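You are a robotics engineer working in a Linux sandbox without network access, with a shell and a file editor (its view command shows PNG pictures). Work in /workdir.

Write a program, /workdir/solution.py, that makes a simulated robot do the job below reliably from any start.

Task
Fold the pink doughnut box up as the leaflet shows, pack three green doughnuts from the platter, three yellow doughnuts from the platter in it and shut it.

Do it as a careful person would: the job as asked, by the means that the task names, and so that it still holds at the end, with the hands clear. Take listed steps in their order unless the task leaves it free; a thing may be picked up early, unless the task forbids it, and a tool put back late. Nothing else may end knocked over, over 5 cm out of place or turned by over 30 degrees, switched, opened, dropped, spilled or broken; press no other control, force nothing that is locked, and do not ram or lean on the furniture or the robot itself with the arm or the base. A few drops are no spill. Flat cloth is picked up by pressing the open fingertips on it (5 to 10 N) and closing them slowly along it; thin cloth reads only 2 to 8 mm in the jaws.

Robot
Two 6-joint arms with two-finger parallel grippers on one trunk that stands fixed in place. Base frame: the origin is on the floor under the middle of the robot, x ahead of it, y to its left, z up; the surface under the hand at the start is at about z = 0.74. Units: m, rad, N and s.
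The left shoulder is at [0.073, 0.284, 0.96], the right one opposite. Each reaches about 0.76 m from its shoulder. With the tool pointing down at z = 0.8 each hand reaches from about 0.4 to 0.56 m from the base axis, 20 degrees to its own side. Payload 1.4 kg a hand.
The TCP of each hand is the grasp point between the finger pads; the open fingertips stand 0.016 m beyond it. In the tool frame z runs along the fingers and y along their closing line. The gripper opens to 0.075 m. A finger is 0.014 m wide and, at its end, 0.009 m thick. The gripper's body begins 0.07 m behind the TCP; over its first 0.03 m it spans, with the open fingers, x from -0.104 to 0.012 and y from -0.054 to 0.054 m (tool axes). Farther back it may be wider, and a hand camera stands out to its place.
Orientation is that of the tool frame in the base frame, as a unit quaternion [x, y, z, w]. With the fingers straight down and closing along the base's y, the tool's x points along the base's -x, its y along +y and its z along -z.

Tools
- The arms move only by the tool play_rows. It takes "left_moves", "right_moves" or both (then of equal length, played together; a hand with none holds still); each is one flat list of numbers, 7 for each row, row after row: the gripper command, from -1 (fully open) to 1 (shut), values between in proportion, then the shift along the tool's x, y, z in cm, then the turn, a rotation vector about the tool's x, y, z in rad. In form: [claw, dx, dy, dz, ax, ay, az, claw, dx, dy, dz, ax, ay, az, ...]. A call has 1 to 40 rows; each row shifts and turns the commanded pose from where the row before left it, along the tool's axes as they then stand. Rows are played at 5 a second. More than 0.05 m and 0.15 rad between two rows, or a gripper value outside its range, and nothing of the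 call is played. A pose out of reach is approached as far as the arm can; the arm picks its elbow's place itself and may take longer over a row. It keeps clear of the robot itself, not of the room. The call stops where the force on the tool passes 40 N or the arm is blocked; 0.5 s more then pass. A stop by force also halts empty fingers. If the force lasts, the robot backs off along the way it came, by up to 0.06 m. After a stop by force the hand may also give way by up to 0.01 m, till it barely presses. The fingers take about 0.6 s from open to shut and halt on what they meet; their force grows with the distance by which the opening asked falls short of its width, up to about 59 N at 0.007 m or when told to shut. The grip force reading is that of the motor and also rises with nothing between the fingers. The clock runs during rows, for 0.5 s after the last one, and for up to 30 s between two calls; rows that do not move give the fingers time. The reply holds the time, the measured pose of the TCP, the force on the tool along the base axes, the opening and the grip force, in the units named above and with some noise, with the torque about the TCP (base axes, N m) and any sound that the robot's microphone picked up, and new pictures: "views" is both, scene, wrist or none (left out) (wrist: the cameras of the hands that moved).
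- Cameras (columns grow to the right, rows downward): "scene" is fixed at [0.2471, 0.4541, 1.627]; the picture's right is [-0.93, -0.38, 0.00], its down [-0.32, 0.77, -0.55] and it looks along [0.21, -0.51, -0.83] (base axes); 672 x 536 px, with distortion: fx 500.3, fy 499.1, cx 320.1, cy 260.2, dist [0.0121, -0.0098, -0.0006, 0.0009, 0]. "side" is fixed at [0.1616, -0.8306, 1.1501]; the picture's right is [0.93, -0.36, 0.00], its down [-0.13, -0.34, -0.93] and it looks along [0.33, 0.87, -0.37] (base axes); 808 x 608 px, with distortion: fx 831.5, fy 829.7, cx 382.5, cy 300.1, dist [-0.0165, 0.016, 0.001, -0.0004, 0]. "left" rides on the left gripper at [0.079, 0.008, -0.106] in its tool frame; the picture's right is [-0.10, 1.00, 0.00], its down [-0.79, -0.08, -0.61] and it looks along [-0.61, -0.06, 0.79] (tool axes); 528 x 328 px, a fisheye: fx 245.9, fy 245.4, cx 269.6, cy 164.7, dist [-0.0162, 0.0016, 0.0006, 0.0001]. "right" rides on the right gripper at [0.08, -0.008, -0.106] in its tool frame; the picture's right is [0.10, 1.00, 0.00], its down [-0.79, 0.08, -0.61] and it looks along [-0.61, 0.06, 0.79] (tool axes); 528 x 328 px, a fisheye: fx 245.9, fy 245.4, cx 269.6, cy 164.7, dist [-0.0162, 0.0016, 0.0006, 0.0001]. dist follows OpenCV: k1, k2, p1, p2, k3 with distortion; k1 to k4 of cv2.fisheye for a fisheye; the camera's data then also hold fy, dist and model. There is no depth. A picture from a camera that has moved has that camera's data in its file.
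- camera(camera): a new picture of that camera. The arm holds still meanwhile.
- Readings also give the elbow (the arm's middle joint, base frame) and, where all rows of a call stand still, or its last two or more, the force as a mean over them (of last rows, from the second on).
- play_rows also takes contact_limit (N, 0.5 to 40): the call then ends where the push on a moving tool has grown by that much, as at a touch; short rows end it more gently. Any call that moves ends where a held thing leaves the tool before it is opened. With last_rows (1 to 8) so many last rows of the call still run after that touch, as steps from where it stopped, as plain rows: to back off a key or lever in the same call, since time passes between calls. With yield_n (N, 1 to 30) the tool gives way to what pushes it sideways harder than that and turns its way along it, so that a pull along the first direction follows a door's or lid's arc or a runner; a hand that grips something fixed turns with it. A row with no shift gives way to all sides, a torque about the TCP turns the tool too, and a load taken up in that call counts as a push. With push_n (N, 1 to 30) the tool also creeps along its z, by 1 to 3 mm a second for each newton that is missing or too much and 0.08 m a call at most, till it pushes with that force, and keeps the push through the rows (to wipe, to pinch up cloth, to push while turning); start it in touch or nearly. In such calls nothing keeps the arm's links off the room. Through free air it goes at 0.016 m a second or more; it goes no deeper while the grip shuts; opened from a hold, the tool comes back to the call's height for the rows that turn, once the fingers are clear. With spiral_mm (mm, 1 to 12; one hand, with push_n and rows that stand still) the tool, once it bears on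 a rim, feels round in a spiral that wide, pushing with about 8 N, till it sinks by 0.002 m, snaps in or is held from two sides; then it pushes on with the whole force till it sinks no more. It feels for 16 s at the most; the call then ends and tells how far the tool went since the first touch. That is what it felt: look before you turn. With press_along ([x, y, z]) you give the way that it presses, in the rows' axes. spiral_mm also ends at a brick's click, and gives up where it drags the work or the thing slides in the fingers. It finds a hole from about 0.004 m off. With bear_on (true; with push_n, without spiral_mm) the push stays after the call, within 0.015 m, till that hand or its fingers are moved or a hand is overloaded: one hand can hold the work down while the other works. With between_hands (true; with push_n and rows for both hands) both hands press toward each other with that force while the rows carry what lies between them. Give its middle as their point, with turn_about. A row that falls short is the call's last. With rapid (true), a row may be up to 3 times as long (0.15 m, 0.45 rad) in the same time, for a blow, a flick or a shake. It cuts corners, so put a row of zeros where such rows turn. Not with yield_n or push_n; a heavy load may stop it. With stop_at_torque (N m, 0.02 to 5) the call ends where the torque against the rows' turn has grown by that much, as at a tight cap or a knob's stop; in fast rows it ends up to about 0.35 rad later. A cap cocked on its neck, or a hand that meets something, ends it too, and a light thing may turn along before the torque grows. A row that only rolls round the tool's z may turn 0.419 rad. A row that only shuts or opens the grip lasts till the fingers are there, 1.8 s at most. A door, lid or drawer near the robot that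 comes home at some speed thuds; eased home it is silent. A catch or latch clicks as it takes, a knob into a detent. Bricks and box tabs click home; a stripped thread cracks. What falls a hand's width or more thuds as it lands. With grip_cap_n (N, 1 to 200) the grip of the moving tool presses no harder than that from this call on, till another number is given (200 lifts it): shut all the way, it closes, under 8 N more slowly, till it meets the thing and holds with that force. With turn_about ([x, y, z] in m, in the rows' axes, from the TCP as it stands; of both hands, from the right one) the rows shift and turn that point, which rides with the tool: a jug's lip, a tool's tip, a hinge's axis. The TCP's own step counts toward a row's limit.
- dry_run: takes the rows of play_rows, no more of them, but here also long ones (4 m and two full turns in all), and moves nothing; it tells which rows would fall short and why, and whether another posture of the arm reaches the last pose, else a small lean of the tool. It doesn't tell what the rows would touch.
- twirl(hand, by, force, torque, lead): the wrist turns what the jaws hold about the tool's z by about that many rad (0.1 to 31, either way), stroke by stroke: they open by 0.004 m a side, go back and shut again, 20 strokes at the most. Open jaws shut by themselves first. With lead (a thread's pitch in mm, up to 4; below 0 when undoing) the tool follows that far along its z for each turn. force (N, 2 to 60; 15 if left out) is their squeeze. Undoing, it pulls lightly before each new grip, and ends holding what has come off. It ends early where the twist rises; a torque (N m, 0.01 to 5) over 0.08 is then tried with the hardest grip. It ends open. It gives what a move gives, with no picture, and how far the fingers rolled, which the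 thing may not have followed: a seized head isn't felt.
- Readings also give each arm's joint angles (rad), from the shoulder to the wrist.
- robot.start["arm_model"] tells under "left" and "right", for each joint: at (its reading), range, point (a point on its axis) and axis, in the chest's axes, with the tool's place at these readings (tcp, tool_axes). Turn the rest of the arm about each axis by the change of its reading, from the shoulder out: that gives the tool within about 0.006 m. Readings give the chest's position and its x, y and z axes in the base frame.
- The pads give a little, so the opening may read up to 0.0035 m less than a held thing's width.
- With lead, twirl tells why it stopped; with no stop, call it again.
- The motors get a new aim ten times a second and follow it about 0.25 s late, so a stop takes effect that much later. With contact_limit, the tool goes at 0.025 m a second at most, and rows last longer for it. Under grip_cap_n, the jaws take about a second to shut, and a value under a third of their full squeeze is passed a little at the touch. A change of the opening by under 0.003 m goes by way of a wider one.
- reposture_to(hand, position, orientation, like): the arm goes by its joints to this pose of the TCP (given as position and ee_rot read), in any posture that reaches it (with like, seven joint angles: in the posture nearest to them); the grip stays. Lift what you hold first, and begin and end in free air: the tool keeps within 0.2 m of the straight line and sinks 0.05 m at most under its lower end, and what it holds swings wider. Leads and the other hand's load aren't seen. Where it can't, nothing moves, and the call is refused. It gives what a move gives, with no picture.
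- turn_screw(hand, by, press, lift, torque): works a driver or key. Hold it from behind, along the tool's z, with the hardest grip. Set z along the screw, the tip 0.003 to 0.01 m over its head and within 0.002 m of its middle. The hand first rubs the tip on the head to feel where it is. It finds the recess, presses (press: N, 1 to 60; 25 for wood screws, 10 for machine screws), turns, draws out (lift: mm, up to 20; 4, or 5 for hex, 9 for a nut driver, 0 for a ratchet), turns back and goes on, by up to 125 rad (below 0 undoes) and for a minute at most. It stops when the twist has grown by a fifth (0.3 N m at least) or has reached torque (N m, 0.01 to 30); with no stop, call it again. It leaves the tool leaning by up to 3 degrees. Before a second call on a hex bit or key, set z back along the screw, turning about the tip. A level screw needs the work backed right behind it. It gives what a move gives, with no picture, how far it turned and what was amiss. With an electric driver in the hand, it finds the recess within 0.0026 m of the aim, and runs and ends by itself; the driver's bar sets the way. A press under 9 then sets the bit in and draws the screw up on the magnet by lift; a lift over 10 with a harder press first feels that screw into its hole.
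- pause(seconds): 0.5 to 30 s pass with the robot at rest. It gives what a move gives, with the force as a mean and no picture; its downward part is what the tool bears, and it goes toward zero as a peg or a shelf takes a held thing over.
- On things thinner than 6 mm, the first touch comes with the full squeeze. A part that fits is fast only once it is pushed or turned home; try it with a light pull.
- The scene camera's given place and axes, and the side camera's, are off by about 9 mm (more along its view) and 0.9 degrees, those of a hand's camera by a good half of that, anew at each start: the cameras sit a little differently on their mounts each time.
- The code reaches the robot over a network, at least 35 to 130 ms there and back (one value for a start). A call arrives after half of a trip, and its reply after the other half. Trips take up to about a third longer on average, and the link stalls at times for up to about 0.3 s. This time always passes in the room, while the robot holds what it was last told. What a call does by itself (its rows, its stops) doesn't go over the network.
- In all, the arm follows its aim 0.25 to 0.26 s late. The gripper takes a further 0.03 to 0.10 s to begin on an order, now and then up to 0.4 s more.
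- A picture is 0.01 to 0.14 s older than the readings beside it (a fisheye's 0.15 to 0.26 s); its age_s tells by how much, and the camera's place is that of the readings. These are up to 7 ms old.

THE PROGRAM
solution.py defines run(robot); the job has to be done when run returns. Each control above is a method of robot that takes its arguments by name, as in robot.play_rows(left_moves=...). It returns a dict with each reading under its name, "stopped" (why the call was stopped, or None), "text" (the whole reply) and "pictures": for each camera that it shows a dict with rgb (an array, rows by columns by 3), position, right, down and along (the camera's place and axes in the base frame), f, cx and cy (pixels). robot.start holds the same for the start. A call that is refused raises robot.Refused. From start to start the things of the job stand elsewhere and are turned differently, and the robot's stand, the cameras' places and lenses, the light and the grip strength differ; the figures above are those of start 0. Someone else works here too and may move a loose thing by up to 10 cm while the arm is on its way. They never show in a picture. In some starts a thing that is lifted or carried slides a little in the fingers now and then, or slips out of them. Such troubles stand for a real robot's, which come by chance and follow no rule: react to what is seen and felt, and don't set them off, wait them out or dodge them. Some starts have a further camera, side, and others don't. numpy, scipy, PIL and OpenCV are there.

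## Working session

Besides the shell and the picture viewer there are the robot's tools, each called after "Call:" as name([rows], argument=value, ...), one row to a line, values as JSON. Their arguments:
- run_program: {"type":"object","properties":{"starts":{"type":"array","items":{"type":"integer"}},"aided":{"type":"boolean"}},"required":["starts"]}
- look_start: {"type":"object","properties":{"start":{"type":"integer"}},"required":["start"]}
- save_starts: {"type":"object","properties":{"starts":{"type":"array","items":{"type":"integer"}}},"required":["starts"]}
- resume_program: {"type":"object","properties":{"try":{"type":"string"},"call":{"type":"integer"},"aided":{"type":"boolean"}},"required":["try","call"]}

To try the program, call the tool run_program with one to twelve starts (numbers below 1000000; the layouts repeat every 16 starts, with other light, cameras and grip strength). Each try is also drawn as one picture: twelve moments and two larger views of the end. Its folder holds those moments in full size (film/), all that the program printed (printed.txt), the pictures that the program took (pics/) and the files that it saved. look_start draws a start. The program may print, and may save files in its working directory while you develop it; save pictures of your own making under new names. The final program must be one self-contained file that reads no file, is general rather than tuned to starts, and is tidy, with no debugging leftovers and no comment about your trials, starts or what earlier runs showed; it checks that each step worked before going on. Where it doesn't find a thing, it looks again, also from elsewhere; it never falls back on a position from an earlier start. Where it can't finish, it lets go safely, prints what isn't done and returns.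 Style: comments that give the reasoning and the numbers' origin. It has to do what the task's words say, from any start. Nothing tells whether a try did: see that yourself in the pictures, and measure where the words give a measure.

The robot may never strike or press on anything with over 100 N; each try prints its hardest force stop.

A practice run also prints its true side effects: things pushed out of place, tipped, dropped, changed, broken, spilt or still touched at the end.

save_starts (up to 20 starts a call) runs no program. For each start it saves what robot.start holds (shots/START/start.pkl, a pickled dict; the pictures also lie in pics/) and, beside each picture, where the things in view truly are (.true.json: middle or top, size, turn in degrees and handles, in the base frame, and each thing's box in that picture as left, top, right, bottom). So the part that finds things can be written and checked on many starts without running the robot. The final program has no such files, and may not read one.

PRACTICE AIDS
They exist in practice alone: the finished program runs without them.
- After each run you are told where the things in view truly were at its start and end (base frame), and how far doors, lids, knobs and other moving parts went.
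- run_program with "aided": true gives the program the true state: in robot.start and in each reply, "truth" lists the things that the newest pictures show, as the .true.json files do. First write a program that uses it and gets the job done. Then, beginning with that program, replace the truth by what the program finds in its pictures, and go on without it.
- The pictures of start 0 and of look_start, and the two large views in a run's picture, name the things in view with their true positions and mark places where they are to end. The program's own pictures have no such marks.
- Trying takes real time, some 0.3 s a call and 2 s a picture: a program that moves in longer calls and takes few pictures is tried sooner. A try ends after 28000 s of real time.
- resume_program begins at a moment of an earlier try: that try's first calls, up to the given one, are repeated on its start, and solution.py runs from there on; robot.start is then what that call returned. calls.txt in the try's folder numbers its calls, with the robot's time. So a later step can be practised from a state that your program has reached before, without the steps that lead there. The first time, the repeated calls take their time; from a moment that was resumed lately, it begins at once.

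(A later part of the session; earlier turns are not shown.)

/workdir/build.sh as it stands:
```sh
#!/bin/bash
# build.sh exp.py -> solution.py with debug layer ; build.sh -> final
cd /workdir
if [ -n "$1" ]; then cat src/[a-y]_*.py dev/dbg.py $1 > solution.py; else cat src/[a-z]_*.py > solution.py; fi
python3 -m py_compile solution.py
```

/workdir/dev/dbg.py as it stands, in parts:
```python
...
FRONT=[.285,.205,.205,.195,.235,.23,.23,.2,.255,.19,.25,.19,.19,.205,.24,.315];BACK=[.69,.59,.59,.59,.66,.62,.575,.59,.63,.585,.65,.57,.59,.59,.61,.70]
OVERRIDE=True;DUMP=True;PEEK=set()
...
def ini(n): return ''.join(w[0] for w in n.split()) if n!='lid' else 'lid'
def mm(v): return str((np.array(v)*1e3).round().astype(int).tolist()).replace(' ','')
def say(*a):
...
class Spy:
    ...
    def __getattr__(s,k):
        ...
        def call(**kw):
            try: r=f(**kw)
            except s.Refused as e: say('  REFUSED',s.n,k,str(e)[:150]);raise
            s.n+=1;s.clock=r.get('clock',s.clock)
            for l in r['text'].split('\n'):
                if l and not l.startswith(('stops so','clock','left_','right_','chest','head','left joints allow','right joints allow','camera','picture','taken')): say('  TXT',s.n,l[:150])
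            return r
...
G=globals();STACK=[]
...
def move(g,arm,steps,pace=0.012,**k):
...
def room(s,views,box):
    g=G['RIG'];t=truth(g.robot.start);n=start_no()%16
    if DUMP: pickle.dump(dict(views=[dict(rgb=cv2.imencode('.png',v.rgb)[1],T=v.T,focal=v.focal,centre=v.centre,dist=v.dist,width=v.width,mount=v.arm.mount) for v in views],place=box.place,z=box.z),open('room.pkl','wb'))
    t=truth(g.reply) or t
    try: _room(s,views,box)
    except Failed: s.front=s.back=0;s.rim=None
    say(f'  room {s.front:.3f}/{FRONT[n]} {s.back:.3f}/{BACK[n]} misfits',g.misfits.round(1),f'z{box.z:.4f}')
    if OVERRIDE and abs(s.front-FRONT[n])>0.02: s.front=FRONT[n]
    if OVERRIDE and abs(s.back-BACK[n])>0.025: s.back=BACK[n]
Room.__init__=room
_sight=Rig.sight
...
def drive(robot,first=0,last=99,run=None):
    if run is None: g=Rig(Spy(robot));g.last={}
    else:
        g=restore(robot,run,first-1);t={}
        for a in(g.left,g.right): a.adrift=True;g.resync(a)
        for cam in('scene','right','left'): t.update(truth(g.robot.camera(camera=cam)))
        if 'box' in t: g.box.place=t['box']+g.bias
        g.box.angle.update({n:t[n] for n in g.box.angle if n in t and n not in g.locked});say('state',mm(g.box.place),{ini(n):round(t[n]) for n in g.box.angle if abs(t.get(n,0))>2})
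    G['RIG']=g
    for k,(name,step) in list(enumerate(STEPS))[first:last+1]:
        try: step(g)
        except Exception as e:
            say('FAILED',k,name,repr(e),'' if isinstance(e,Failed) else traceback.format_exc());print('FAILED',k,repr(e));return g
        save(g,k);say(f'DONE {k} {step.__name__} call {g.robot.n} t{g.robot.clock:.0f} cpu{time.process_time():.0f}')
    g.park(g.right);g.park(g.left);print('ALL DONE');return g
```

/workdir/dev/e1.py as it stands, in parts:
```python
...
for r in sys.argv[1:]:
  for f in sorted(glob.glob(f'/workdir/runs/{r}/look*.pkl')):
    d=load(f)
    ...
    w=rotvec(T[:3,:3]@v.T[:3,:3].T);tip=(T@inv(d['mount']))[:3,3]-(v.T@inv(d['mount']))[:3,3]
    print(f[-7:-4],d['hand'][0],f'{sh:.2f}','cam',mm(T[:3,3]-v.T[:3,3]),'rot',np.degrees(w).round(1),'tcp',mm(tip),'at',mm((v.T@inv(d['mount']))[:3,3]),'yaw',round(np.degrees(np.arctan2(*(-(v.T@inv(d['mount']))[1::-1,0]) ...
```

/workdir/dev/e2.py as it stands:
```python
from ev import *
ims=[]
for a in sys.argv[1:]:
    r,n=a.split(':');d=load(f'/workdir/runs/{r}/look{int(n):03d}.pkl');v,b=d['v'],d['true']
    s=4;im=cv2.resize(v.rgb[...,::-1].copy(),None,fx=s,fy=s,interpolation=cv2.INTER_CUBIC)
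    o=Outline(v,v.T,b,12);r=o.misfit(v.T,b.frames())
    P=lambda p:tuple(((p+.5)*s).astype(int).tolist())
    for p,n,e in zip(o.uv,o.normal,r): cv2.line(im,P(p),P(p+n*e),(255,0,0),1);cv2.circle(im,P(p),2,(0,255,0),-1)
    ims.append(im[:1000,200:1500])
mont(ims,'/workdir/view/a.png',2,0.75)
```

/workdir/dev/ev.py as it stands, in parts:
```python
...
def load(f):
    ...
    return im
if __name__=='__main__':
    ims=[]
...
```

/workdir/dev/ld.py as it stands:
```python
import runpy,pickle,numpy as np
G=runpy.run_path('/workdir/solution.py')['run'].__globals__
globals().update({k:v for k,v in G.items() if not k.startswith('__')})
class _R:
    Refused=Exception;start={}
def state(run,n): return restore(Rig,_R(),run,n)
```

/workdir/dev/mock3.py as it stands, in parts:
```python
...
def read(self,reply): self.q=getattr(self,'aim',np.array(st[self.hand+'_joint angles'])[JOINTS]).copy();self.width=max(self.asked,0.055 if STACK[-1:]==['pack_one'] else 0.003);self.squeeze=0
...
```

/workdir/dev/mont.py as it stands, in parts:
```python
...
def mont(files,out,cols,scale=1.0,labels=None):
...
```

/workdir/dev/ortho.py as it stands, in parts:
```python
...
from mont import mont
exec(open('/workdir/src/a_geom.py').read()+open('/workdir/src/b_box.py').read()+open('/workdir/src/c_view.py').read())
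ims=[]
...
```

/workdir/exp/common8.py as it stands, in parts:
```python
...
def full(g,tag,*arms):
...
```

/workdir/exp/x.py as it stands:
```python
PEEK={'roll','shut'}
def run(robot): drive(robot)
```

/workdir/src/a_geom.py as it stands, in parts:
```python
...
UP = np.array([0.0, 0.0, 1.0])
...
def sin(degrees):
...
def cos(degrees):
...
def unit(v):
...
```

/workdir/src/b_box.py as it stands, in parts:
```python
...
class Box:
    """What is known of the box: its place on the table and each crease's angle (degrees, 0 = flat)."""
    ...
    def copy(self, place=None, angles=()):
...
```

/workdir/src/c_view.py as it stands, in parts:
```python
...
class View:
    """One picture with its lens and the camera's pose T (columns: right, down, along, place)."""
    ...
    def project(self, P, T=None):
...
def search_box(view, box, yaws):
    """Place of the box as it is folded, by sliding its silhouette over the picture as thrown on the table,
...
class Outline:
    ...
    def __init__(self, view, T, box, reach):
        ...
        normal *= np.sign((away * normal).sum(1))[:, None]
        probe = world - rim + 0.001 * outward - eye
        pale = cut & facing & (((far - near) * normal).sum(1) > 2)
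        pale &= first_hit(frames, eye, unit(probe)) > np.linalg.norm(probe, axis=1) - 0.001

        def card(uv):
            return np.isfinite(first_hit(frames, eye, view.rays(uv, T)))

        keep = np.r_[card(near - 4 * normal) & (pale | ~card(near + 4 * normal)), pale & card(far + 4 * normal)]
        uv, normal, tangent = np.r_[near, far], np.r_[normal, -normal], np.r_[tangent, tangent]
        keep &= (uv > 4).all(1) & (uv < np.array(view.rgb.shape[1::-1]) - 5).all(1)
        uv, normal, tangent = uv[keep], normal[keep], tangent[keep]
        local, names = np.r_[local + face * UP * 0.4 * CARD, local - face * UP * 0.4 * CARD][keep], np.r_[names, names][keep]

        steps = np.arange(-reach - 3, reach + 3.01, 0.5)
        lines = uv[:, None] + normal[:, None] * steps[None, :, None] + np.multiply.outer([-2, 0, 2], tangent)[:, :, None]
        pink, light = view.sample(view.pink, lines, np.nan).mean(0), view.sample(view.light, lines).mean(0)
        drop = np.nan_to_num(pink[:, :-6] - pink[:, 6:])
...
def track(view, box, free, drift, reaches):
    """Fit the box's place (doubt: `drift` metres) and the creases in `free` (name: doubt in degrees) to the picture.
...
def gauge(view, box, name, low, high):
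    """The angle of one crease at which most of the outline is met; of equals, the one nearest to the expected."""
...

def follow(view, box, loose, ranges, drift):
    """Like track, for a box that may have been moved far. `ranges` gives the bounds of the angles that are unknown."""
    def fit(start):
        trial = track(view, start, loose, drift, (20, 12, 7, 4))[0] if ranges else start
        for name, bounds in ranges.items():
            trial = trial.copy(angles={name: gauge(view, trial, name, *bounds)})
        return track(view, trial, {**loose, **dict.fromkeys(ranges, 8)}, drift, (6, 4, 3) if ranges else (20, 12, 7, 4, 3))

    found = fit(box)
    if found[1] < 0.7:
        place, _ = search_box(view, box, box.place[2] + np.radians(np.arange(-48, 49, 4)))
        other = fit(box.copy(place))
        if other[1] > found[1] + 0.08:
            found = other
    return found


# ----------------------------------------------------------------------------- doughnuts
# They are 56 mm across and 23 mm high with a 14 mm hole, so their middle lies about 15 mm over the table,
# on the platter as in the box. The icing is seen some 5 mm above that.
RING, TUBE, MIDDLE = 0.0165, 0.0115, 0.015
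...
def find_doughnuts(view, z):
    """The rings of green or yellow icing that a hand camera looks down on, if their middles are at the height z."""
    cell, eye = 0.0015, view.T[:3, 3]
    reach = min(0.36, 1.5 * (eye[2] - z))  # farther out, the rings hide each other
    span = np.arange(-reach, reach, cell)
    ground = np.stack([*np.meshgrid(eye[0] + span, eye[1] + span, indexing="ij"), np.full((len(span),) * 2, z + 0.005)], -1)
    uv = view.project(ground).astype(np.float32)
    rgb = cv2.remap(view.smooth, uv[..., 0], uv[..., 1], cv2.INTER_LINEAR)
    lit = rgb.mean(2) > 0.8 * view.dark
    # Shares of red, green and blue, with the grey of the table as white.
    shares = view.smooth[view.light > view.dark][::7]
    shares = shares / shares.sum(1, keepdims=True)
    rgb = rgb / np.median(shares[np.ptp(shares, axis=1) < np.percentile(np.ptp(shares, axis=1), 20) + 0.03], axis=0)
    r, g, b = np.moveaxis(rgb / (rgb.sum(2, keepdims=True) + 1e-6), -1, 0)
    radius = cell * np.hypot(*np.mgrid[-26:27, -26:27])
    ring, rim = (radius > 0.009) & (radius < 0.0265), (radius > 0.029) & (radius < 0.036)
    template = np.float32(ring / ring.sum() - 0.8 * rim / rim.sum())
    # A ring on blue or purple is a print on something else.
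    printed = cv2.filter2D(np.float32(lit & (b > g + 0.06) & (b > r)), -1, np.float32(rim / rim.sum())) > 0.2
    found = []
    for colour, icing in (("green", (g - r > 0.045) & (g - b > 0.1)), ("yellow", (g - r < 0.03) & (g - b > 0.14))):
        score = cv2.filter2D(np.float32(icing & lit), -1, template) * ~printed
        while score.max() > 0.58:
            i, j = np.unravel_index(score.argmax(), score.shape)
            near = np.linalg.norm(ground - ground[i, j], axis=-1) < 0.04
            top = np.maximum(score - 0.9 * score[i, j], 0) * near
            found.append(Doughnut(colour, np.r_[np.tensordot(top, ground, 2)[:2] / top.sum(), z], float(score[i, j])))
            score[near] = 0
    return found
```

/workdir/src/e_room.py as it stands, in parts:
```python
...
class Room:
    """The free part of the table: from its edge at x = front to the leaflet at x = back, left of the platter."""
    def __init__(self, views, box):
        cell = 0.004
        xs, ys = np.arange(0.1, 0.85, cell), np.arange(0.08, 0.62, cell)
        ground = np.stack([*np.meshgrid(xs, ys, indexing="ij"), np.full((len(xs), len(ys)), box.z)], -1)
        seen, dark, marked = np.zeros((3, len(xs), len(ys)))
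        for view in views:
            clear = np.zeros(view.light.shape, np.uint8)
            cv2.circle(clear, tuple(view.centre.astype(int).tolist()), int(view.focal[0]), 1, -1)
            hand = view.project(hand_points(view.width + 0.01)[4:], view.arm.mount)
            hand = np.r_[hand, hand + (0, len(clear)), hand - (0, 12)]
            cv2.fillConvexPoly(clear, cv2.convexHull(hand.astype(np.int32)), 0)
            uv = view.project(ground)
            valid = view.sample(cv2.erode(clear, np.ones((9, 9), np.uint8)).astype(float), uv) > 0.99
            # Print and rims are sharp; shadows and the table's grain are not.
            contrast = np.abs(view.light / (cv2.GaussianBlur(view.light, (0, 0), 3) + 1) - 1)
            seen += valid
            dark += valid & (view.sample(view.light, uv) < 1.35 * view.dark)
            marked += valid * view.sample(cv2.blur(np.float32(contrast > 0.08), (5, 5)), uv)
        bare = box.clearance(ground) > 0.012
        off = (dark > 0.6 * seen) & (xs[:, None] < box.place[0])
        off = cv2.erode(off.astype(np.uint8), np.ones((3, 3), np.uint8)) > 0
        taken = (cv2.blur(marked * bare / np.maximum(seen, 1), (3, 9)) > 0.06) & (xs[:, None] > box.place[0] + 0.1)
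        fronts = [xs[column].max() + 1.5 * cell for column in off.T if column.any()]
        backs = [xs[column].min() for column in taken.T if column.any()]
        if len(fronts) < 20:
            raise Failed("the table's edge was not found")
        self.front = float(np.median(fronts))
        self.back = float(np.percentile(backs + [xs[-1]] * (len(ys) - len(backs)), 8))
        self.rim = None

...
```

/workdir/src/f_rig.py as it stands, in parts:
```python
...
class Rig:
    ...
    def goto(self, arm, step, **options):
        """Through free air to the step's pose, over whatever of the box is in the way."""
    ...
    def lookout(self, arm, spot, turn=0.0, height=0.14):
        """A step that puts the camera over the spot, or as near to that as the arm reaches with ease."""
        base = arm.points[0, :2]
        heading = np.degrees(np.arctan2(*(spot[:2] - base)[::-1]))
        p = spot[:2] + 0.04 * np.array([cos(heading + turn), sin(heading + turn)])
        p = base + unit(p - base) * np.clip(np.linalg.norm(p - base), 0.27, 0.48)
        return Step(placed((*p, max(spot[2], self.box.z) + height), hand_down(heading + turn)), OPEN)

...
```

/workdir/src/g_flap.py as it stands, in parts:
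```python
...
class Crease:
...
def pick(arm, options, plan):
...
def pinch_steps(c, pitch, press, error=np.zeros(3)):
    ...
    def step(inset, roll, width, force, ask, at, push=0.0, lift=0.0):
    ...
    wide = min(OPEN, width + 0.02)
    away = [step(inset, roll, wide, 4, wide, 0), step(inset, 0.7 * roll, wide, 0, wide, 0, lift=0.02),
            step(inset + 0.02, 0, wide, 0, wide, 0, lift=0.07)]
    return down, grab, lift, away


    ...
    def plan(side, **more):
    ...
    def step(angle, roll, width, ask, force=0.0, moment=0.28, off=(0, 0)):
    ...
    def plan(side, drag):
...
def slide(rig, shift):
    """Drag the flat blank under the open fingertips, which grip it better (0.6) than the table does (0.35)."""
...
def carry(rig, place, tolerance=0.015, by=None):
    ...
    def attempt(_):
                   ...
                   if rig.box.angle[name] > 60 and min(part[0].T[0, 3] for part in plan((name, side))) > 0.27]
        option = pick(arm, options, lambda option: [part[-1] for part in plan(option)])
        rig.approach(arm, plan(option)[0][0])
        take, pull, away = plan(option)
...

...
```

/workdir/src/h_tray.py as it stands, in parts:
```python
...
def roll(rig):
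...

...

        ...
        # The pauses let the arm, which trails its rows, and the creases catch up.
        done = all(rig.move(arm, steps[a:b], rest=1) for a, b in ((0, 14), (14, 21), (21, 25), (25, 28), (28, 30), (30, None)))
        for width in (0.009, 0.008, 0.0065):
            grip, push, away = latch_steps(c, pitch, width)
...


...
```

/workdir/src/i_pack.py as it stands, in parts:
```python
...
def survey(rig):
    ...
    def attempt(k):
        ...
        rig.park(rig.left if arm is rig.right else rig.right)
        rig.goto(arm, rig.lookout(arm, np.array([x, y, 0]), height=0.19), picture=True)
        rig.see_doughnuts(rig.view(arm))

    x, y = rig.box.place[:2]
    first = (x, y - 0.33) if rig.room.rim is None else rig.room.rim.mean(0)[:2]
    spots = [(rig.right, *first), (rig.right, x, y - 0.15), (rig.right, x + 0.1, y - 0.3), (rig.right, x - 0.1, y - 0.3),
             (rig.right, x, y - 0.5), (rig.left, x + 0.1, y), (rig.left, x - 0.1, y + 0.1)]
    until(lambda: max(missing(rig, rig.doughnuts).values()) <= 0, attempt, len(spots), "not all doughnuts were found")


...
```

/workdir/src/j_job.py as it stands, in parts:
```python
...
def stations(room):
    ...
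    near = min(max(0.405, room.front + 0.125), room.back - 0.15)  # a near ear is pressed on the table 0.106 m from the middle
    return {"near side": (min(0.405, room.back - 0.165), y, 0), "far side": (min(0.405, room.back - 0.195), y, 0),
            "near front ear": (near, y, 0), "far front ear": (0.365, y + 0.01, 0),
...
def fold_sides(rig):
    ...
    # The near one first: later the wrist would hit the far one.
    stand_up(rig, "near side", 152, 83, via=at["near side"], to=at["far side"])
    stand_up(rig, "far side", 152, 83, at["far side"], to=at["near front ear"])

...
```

View /workdir/view/a.png

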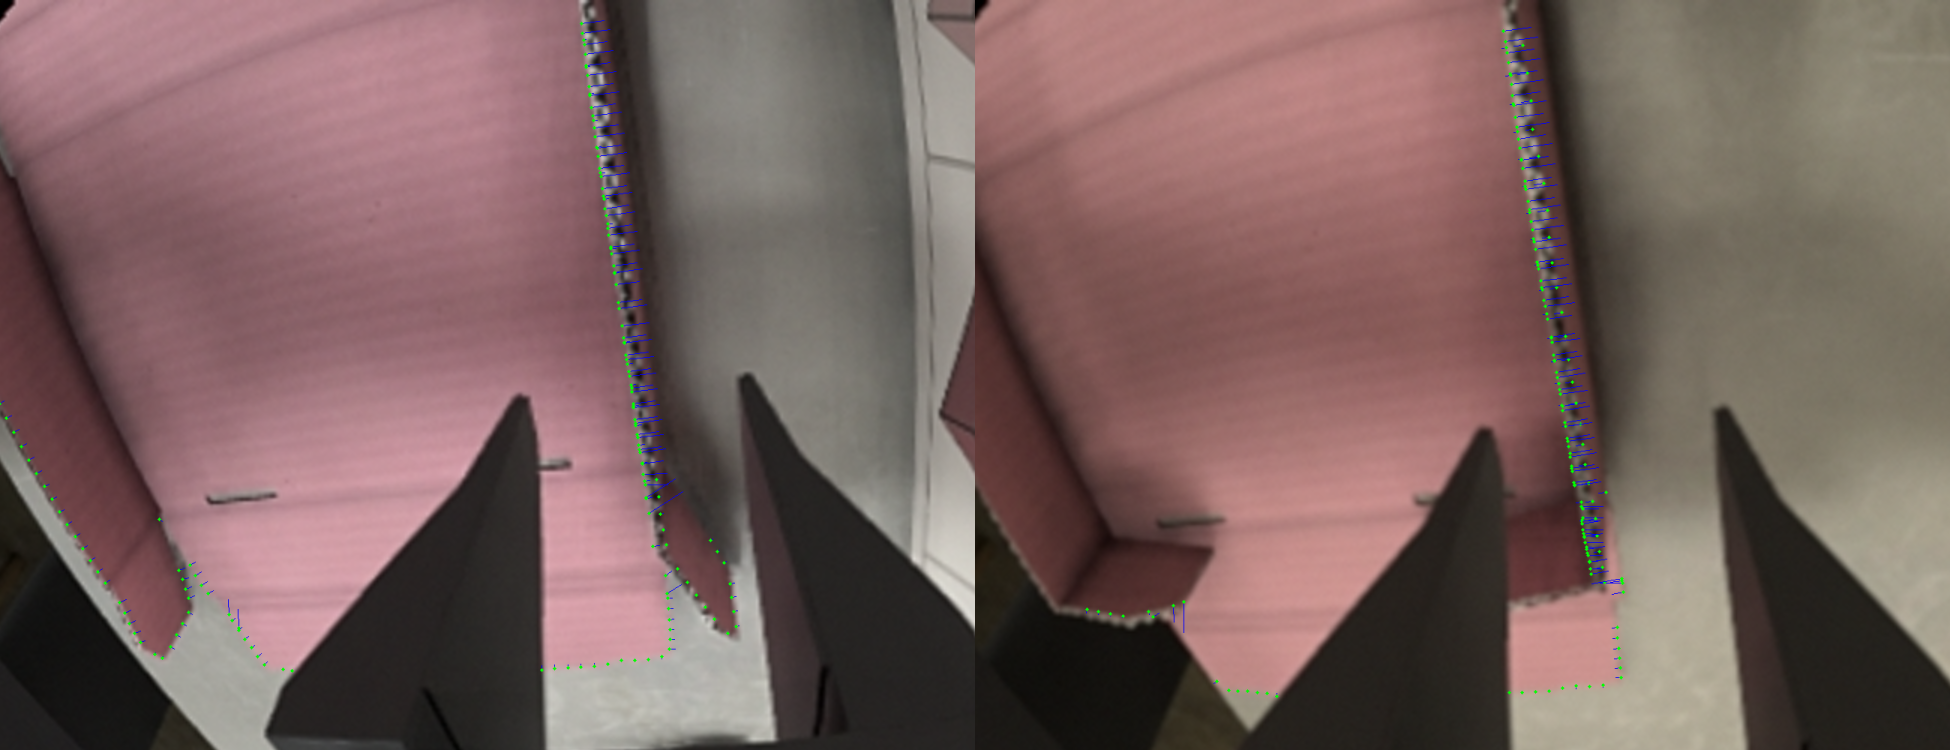

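```bash
cd /workdir; python3 - <<'E'
p='src/c_view.py';s=open(p).read()
s=s.replace('''        keep = np.r_[card(near - 4 * normal) & (pale | ~card(near + 4 * normal)), pale & card(far + 4 * normal)]
''','''        # The foot of a panel seen edge-on would be mistaken for its top.
        distinct = cut | (np.linalg.norm(near[:, None] - near[pale], axis=-1).min(1, initial=99) > reach + 7)
        keep = np.r_[distinct & card(near - 4 * normal) & (pale | ~card(near + 4 * normal)), pale & card(far + 4 * normal)]
''')
open(p,'w').write(s)
E
./build.sh exp/x.py; cd dev; cat > e3.py <<'E'
from ev import *
import multiprocessing as mp,os
cv2.setNumThreads(1)
def one(f):
    d=load(f)
    if d['true'] is None: return None
    v,t=d['v'],d['true'];rs=np.random.RandomState(int(f[-7:-4]))
    b=d['box'].copy(angles={n:t.angle[n]+rs.uniform(-1,1)*d['loose'].get(n,0)*0.7 for n in t.angle if n not in d['ranges'] and abs(t.angle[n]-d['box'].angle[n])<15})
    try: o,sh,db=G['_follow'](v,b,d['loose'],d['ranges'],d['drift'])
    except Exception as e: return f,repr(e)
    return f,sh,o.place-t.place,{n:(o.angle[n],t.angle[n],db.get(n,0),n in d['ranges']) for n in o.angle if n in d['truth'] and (n in d['ranges'] or n in d['loose'])}
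if __name__=='__main__':
    fs=[f for r in sys.argv[2:] for f in sorted(glob.glob(f'/workdir/runs/{r}/look*.pkl'))]
    with mp.Pool(2) as p: R=[r for r in p.map(one,fs,4) if r]
    E=[];A={}
    for r in R:
        if len(r)==2: print(r);continue
        f,sh,e,an=r;E.append([*e,sh]);o=''
        for n,(a,t,db,rg) in an.items():
            A.setdefault((n.split()[-1],rg,t>45),[]).append(a-t)
            if abs(a-t)>(3 if rg else 6) or rg and db>3: o+=f' {ini(n)}{a:.0f}/{t:.0f}'+(f'd{db:.0f}' if rg else '')
        if (o or np.linalg.norm(e[:2])>0.006 or abs(e[2])>0.025 or sh<0.55) and sys.argv[1]=='v': print(f.split('/')[-2][:3]+f.split('/')[-2][9:],f[-7:-4],f'{sh:.2f}',mm(e),o)
    E=np.array(E);print(len(E),'rms',mm(np.sqrt((E[:,:3]**2).mean(0))),'share',np.percentile(E[:,3],[2,10,50]).round(2))
    for k in sorted(A): print(k,len(A[k]),f'{np.mean(A[k]):.1f} sd {np.std(A[k]):.1f}',end='; ')
E
export OMP_NUM_THREADS=1; time python3 e3.py v '077_*'
```

```text
077103 042 0.94 [-4,0,8]  fs14/18d3
077103 049 0.83 [-4,-2,18]  fs16/20d2
077108 061 0.85 [-2,0,2]  nfe87/83d1
077108 078 0.83 [-2,-1,-8]  fw32/28d2 ns71/88 nfe90/83
077108 085 0.85 [-3,1,-8]  nbe0/-16
077108 096 0.32 [4,8,-6] 
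077108 097 0.62 [3,-14,-10] 
077110 026 0.81 [1,-1,7]  ns14/18d2
077110 080 0.78 [-2,1,-15]  fw33/28d2 ns74/88
077110 081 0.73 [2,6,-6] 
077110 098 0.60 [-2,6,0] 
07798 045 0.97 [1,0,-7]  ns14/18d2
07798 073 0.92 [-3,0,-10]  fs17/20d2
83 rms [2,3,9] share [0.61 0.73 0.85]
('ear', False, False) 63 -0.1 sd 3.1; ('ear', False, True) 32 1.3 sd 3.2; ('ear', True, True) 4 2.7 sd 0.7; ('side', False, False) 15 -1.3 sd 1.0; ('side', False, True) 43 0.3 sd 3.8; ('side', True, False) 17 -2.1 sd 1.1; ('side', True, True) 6 1.2 sd 1.0; ('wall', False, False) 6 1.5 sd 0.9; ('wall', True, False) 2 4.5 sd 0.6; 
real	0m24.276s
user	0m47.032s
sys	0m0.356s
```

```bash
cd /workdir/dev; sed -i 's/im\[:1000,200:1500\]/im[:1200,150:2000]/; s/,2,0.75)/,2,0.52)/' e2.py; python3 e2.py 077_start108:78 077_start110:81 077_start110:26 077_start103:49
```

```text
(no output)
```

View /workdir/view/a.png

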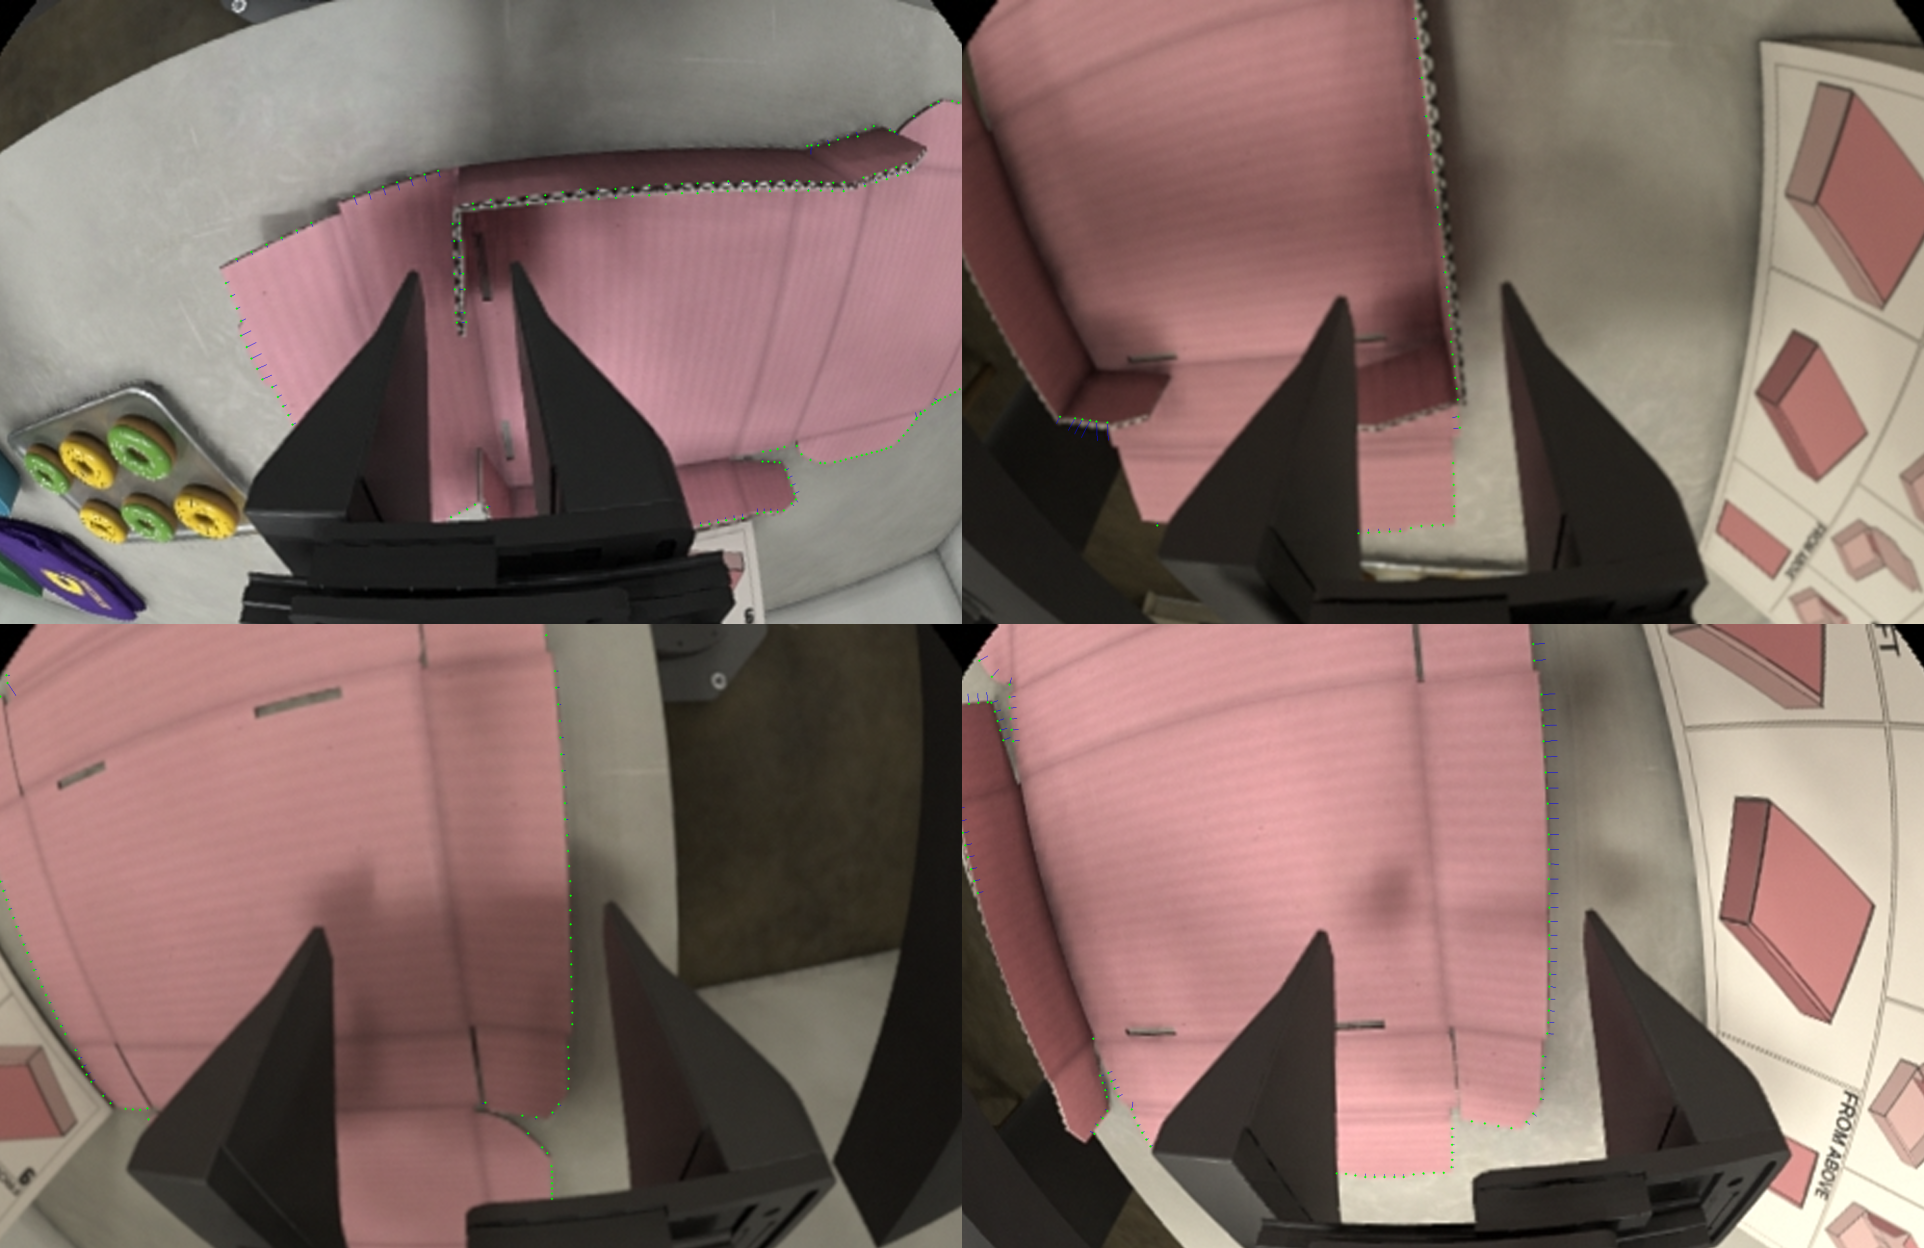

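```bash
cd /workdir; python3 - <<'E'
p='src/c_view.py';s=open(p).read()
a=s.index('def follow(');b=s.index('# ----------------------------------------------------------------------------- doughnuts')
s=s[:a]+'''def follow(view, box, loose, ranges, drift):
    """Like track, for a box that may have been moved far. `ranges` gives the bounds of the angles that are unknown."""
    def fit(trial, reaches):
        # A wide search also meets wrong edges, so it may move the box but not bend it.
        trial = track(view, trial, {}, drift, reaches)[0]
        for name, bounds in ranges.items():
            trial = trial.copy(angles={name: gauge(view, trial, name, *bounds)})
        return track(view, trial, {**loose, **dict.fromkeys(ranges, 8)}, drift, (7, 5, 4, 3))

    found = max(fit(box, (6,)), fit(box, (20, 12, 7)), key=lambda found: found[1])
    if found[1] < 0.7:
        place, _ = search_box(view, box, box.place[2] + np.radians(np.arange(-48, 49, 4)))
        other = fit(box.copy(place), (12, 7))
        if other[1] > found[1] + 0.08:
            found = other
    return found


'''+s[b:]
open(p,'w').write(s)
p='src/g_flap.py';s=open(p).read()
s=s.replace('''            step(inset + 0.02, 0, wide, 0, wide, 0, lift=0.07)]
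''','''            step(inset + 0.02, 0, wide, 0, wide, 0, lift=0.075),
            step(0.14, 0, wide, 0, wide, 0, lift=0.075)]  # only a slanting view shows how high the edge stays
''')
open(p,'w').write(s)
E
./build.sh exp/x.py; cd dev; export OMP_NUM_THREADS=1; time python3 e3.py v '077_*'
cat > n1.py <<'E'
from ev import *
ims=[]
for a in sys.argv[1:]:
    r,n=a.split(':');d=load(f'/workdir/runs/{r}/nuts{int(n):03d}.pkl');v=d['v'];im=v.rgb[...,::-1].copy()
    for x in find_doughnuts(v,d['z']+MIDDLE): p=v.project(x.place+0.005*UP).astype(int).tolist();cv2.circle(im,p,3,(0,0,255),-1);cv2.putText(im,f'{x.colour[0]}{x.match:.2f}',p,0,0.4,(255,255,255),1)
    ims.append(im)
mont(ims,'/workdir/view/a.png',3,1.2)
E
python3 n1.py 077_start101:15 077_start101:18 077_start105:15 077_start105:18 077_start98:15 077_start110:15
```

```text
077103 049 0.83 [-4,-2,18]  fs16/20d2
077108 061 0.85 [-2,0,2]  nfe86/83d1
077108 078 0.85 [-3,-1,-10]  fw33/28d2 ns71/88 nfe89/83
077108 085 0.79 [-3,1,-8]  nbe1/-16
077108 096 0.32 [4,8,-6] 
077108 097 0.62 [3,-15,-10] 
077110 026 0.81 [1,-1,7]  ns14/18d2
077110 063 0.75 [0,0,-10]  nfe86/82d1
077110 080 0.79 [-2,1,-16]  fw33/28d2 ns74/88
07798 045 0.97 [1,0,-7]  ns14/18d2
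07798 073 0.92 [-3,0,-10]  fs16/20d2
83 rms [2,2,9] share [0.61 0.75 0.85]
('ear', False, False) 63 -0.1 sd 3.2; ('ear', False, True) 32 1.3 sd 3.1; ('ear', True, True) 4 2.8 sd 0.7; ('side', False, False) 15 -1.3 sd 1.0; ('side', False, True) 43 0.3 sd 3.7; ('side', True, False) 17 -2.2 sd 1.0; ('side', True, True) 6 1.2 sd 1.0; ('wall', False, False) 6 1.1 sd 0.7; ('wall', True, False) 2 5.2 sd 0.1; 
real	0m45.462s
user	1m27.959s
sys	0m0.352s
```

View /workdir/view/a.png

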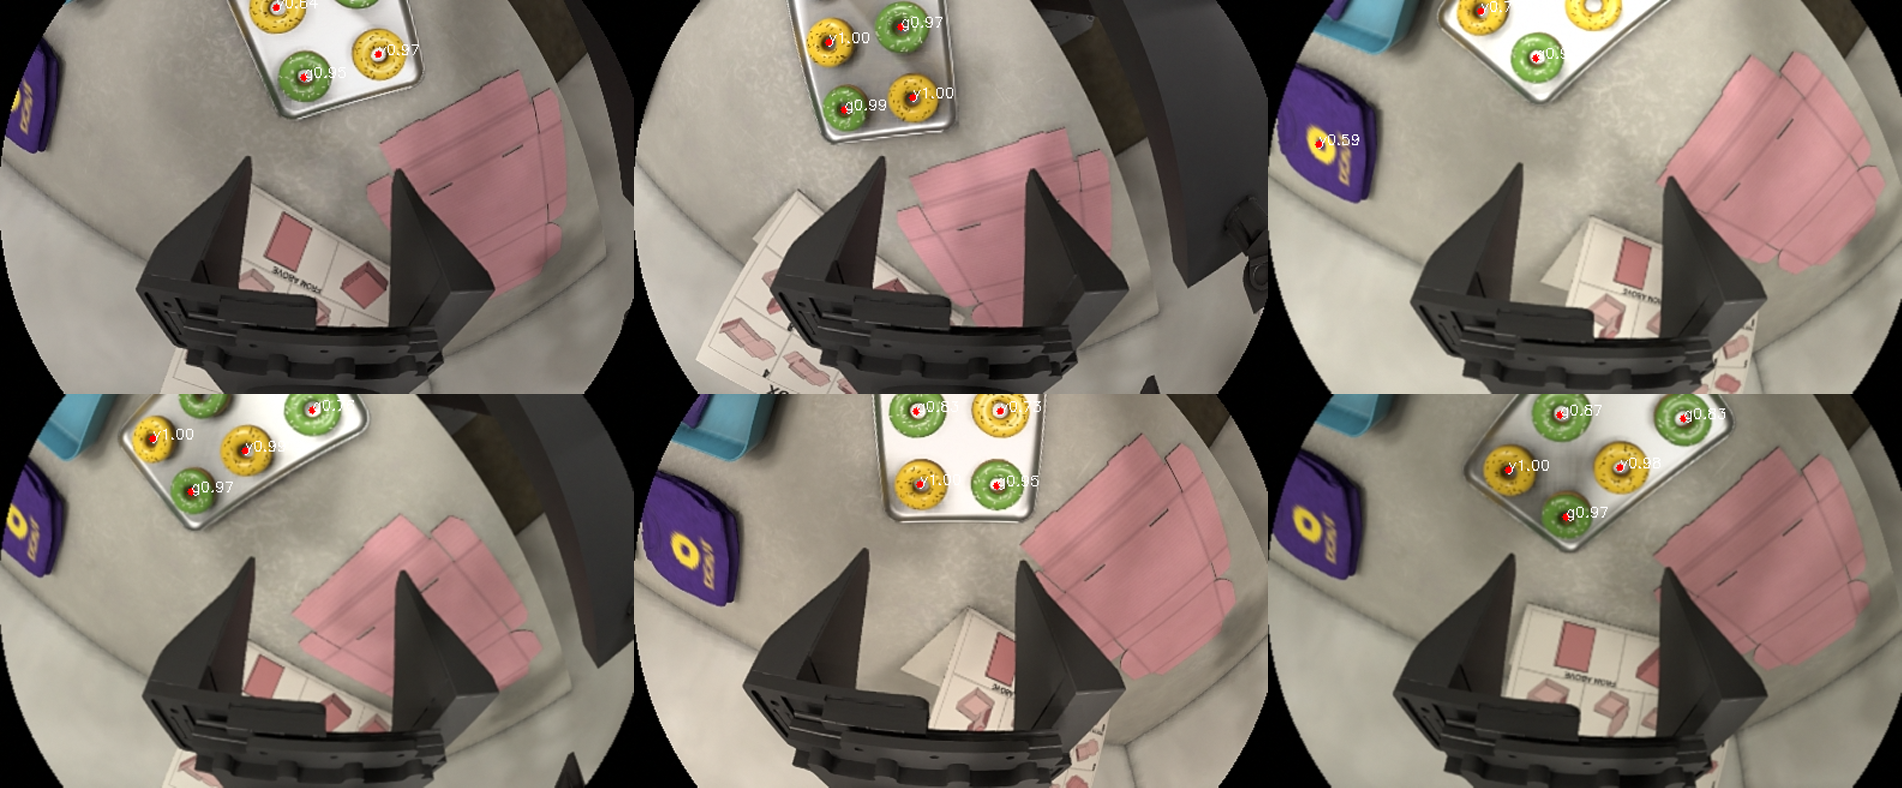

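```bash
cd /workdir/dev; cat > r1.py <<'E'
from ev import *
class O: pass
def rviews(r):
    d=pickle.load(open(f'/workdir/runs/{r}/room.pkl','rb'));vs=[]
    for w in d['views']:
        T=w['T'];v=View(dict(rgb=cv2.imdecode(w['rgb'],1),position=T[:3,3],right=T[:3,0],down=T[:3,1],along=T[:3,2],f=w['focal'][0],fy=w['focal'][1],cx=w['centre'][0],cy=w['centre'][1],dist=w['dist'],model='fisheye'));v.width=w['width'];v.arm=O();v.arm.mount=w['mount'];vs.append(v)
    return vs,Box(d['place'],d['z'])
if __name__=='__main__':
  ims=[]
  for r in sys.argv[1:]:
    vs,b=rviews(r);R=Room.__new__(Room);G['_room'](R,vs,b);c=0.0015
    xs,ys=np.arange(0.85,0.1,-c),np.arange(0.7,-0.2,-c);g=np.stack([*np.meshgrid(xs,ys,indexing='ij'),np.full((len(xs),len(ys)),b.z)],-1);L=[]
    for v in vs:
        uv=v.project(g).astype(np.float32);im=cv2.remap(v.rgb,uv[...,0],uv[...,1],1).astype(float)
        ok=(uv[...,1]>1)&(uv[...,1]<260)&(np.linalg.norm(uv-v.centre,axis=-1)<240)&((uv[...,1]<125)|(abs(uv[...,0]-v.centre[0])>150));im[~ok]=np.nan;L.append(im)
    im=np.nan_to_num(np.nanmedian(L,0)).astype(np.uint8)[...,::-1].copy();n=int(r.split('start')[1])%16
    for x,col in((R.front,(0,0,255)),(R.back,(0,0,255)),(FRONT[n],(0,255,0)),(BACK[n],(0,255,0))): cv2.line(im,(0,int((0.85-x)/c)),(600,int((0.85-x)/c)),col,1)
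    ims.append(im)
  mont(ims,'/workdir/view/a.png',3,1,sys.argv[1:])
E
python3 -W ignore r1.py 077_start101 077_start103 077_start105 077_start110 077_start108 077_start98
```

```text
(no output)
```

View /workdir/view/a.png

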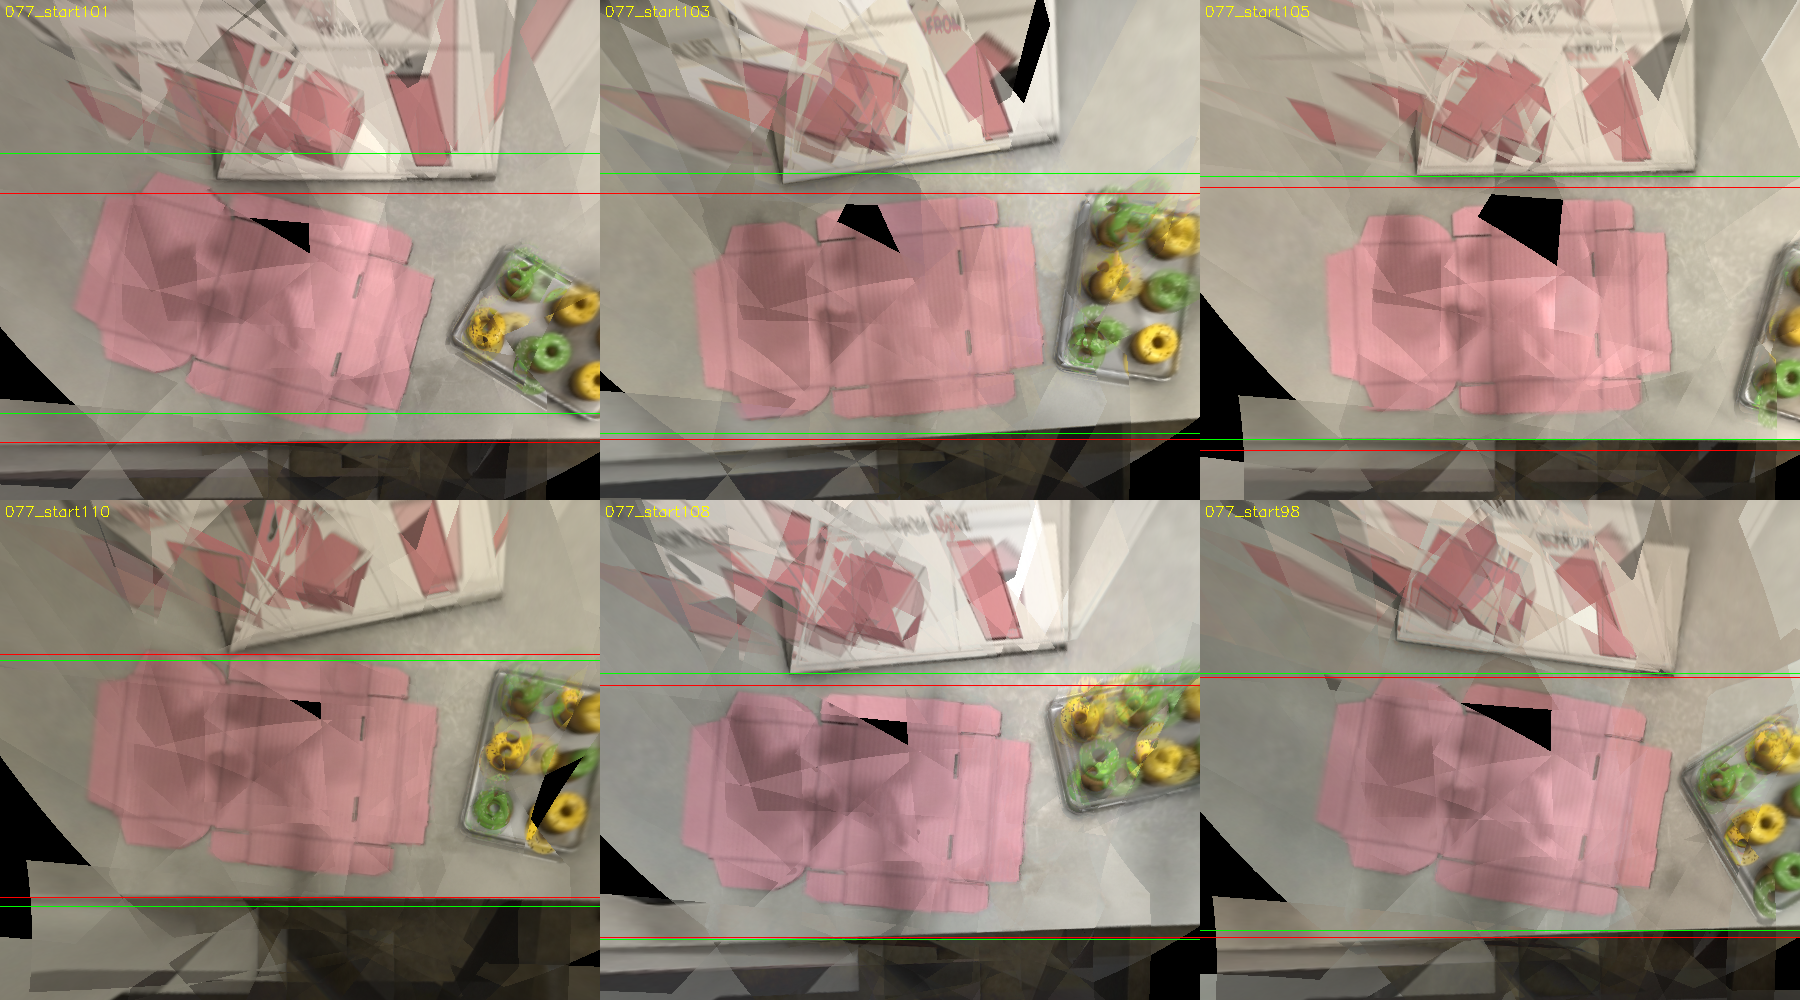

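```bash
cd /workdir; python3 - <<'E'
def sub(p,a,b):
    s=open(p).read();assert a in s,(p,a);open(p,'w').write(s.replace(a,b))
sub('src/c_view.py','np.float32(lit & (b > g + 0.06) & (b > r))','np.float32((b > g + 0.1) & (b > r))')
sub('src/c_view.py','score.max() > 0.58','score.max() > 0.62')
sub('src/f_rig.py','''        """A step that puts the camera over the spot, or as near to that as the arm reaches with ease."""
        base = arm.points[0, :2]
        heading = np.degrees(np.arctan2(*(spot[:2] - base)[::-1]))
        p = spot[:2] + 0.04 * np.array([cos(heading + turn), sin(heading + turn)])
        p = base + unit(p - base) * np.clip(np.linalg.norm(p - base), 0.27, 0.48)
''','''        """A step that puts the hand over the spot, or as near to that as the arm reaches with ease.
        The camera then sees clear of the fingers from 0.08 m before the spot to as far beyond it, and widely to both sides."""
        base = arm.points[0, :2]
        heading = np.degrees(np.arctan2(*(spot[:2] - base)[::-1]))
        p = base + unit(spot[:2] - base) * np.clip(np.linalg.norm(spot[:2] - base), 0.27, 0.48)
''')
sub('src/i_pack.py','''        rig.goto(arm, rig.lookout(arm, np.array([x, y, 0]), height=0.19), picture=True)''','''        rig.goto(arm, rig.lookout(arm, np.array([x, y, 0]), 60 if arm is rig.right else -60, 0.21), picture=True)''')
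sub('src/i_pack.py','''    first = (x, y - 0.33) if rig.room.rim is None else rig.room.rim.mean(0)[:2]
    spots = [(rig.right, *first), (rig.right, x, y - 0.15), (rig.right, x + 0.1, y - 0.3), (rig.right, x - 0.1, y - 0.3),
             (rig.right, x, y - 0.5), (rig.left, x + 0.1, y), (rig.left, x - 0.1, y + 0.1)]
''','''    u, v = (x - 0.02, y - 0.34) if rig.room.rim is None else rig.room.rim.mean(0)[:2]
    spots = [(rig.right, u, v + shift) for shift in (-0.06, 0.05, 0.16, -0.17)] + [(rig.left, x, y + shift) for shift in (0, -0.1, 0.1)]
''')
sub('src/e_room.py','float(np.median(fronts))','float(np.percentile(fronts, 80))')
sub('src/j_job.py','''{"near side": (min(0.405, room.back - 0.165), y, 0), "far side": (min(0.405, room.back - 0.195), y, 0),''','''{"side": (min(0.405, room.back - 0.165), y, 0),''')
sub('src/j_job.py','''via=at["near side"], to=at["far side"])''','''via=at["side"], to=at["side"])''')
sub('src/j_job.py','''at["far side"], to=at["near front ear"])''','''at["side"], via=at["side"], to=at["near front ear"])''')
sub('src/g_flap.py','''        option = pick(arm, options, lambda option: [part[-1] for part in plan(option)])
''','''        if not options:
            return slide(rig, goal[:3, 3] - rig.box.T[:3, 3])
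        option = pick(arm, options, lambda option: [part[-1] for part in plan(option)])
''')
sub('src/h_tray.py','''(28, 30), (30, None)))
''','''(28, 30)))
        if done:
            rig.move(arm, steps[30:], rest=1)  # may end early, as the flap gives way between the jaws
''')
sub('dev/dbg.py','''    if OVERRIDE and abs(s.front-FRONT[n])>0.02: s.front=FRONT[n]
    if OVERRIDE and abs(s.back-BACK[n])>0.025: s.back=BACK[n]
''','')
sub('dev/dbg.py',"say('  TXT',s.n,l[:150])","say('  TXT',s.n,l[:95].replace('the force on the tool passed its limit at','').replace('(the readings are from after','').replace('the commanded pose is now',''))")
sub('dev/dbg.py',"traceback.format_exc())","traceback.format_exc()[-600:])")
E
./build.sh exp/x.py; (python3 dev/mock3.py 5 > /tmp/m0.txt 2>&1 & python3 dev/mock3.py 9 > /tmp/m8.txt 2>&1; wait); tail -n 3 /tmp/m0.txt /tmp/m8.txt
```

```text
==> /tmp/m0.txt <==
ALL DONE

==> /tmp/m8.txt <==
ALL DONE
```

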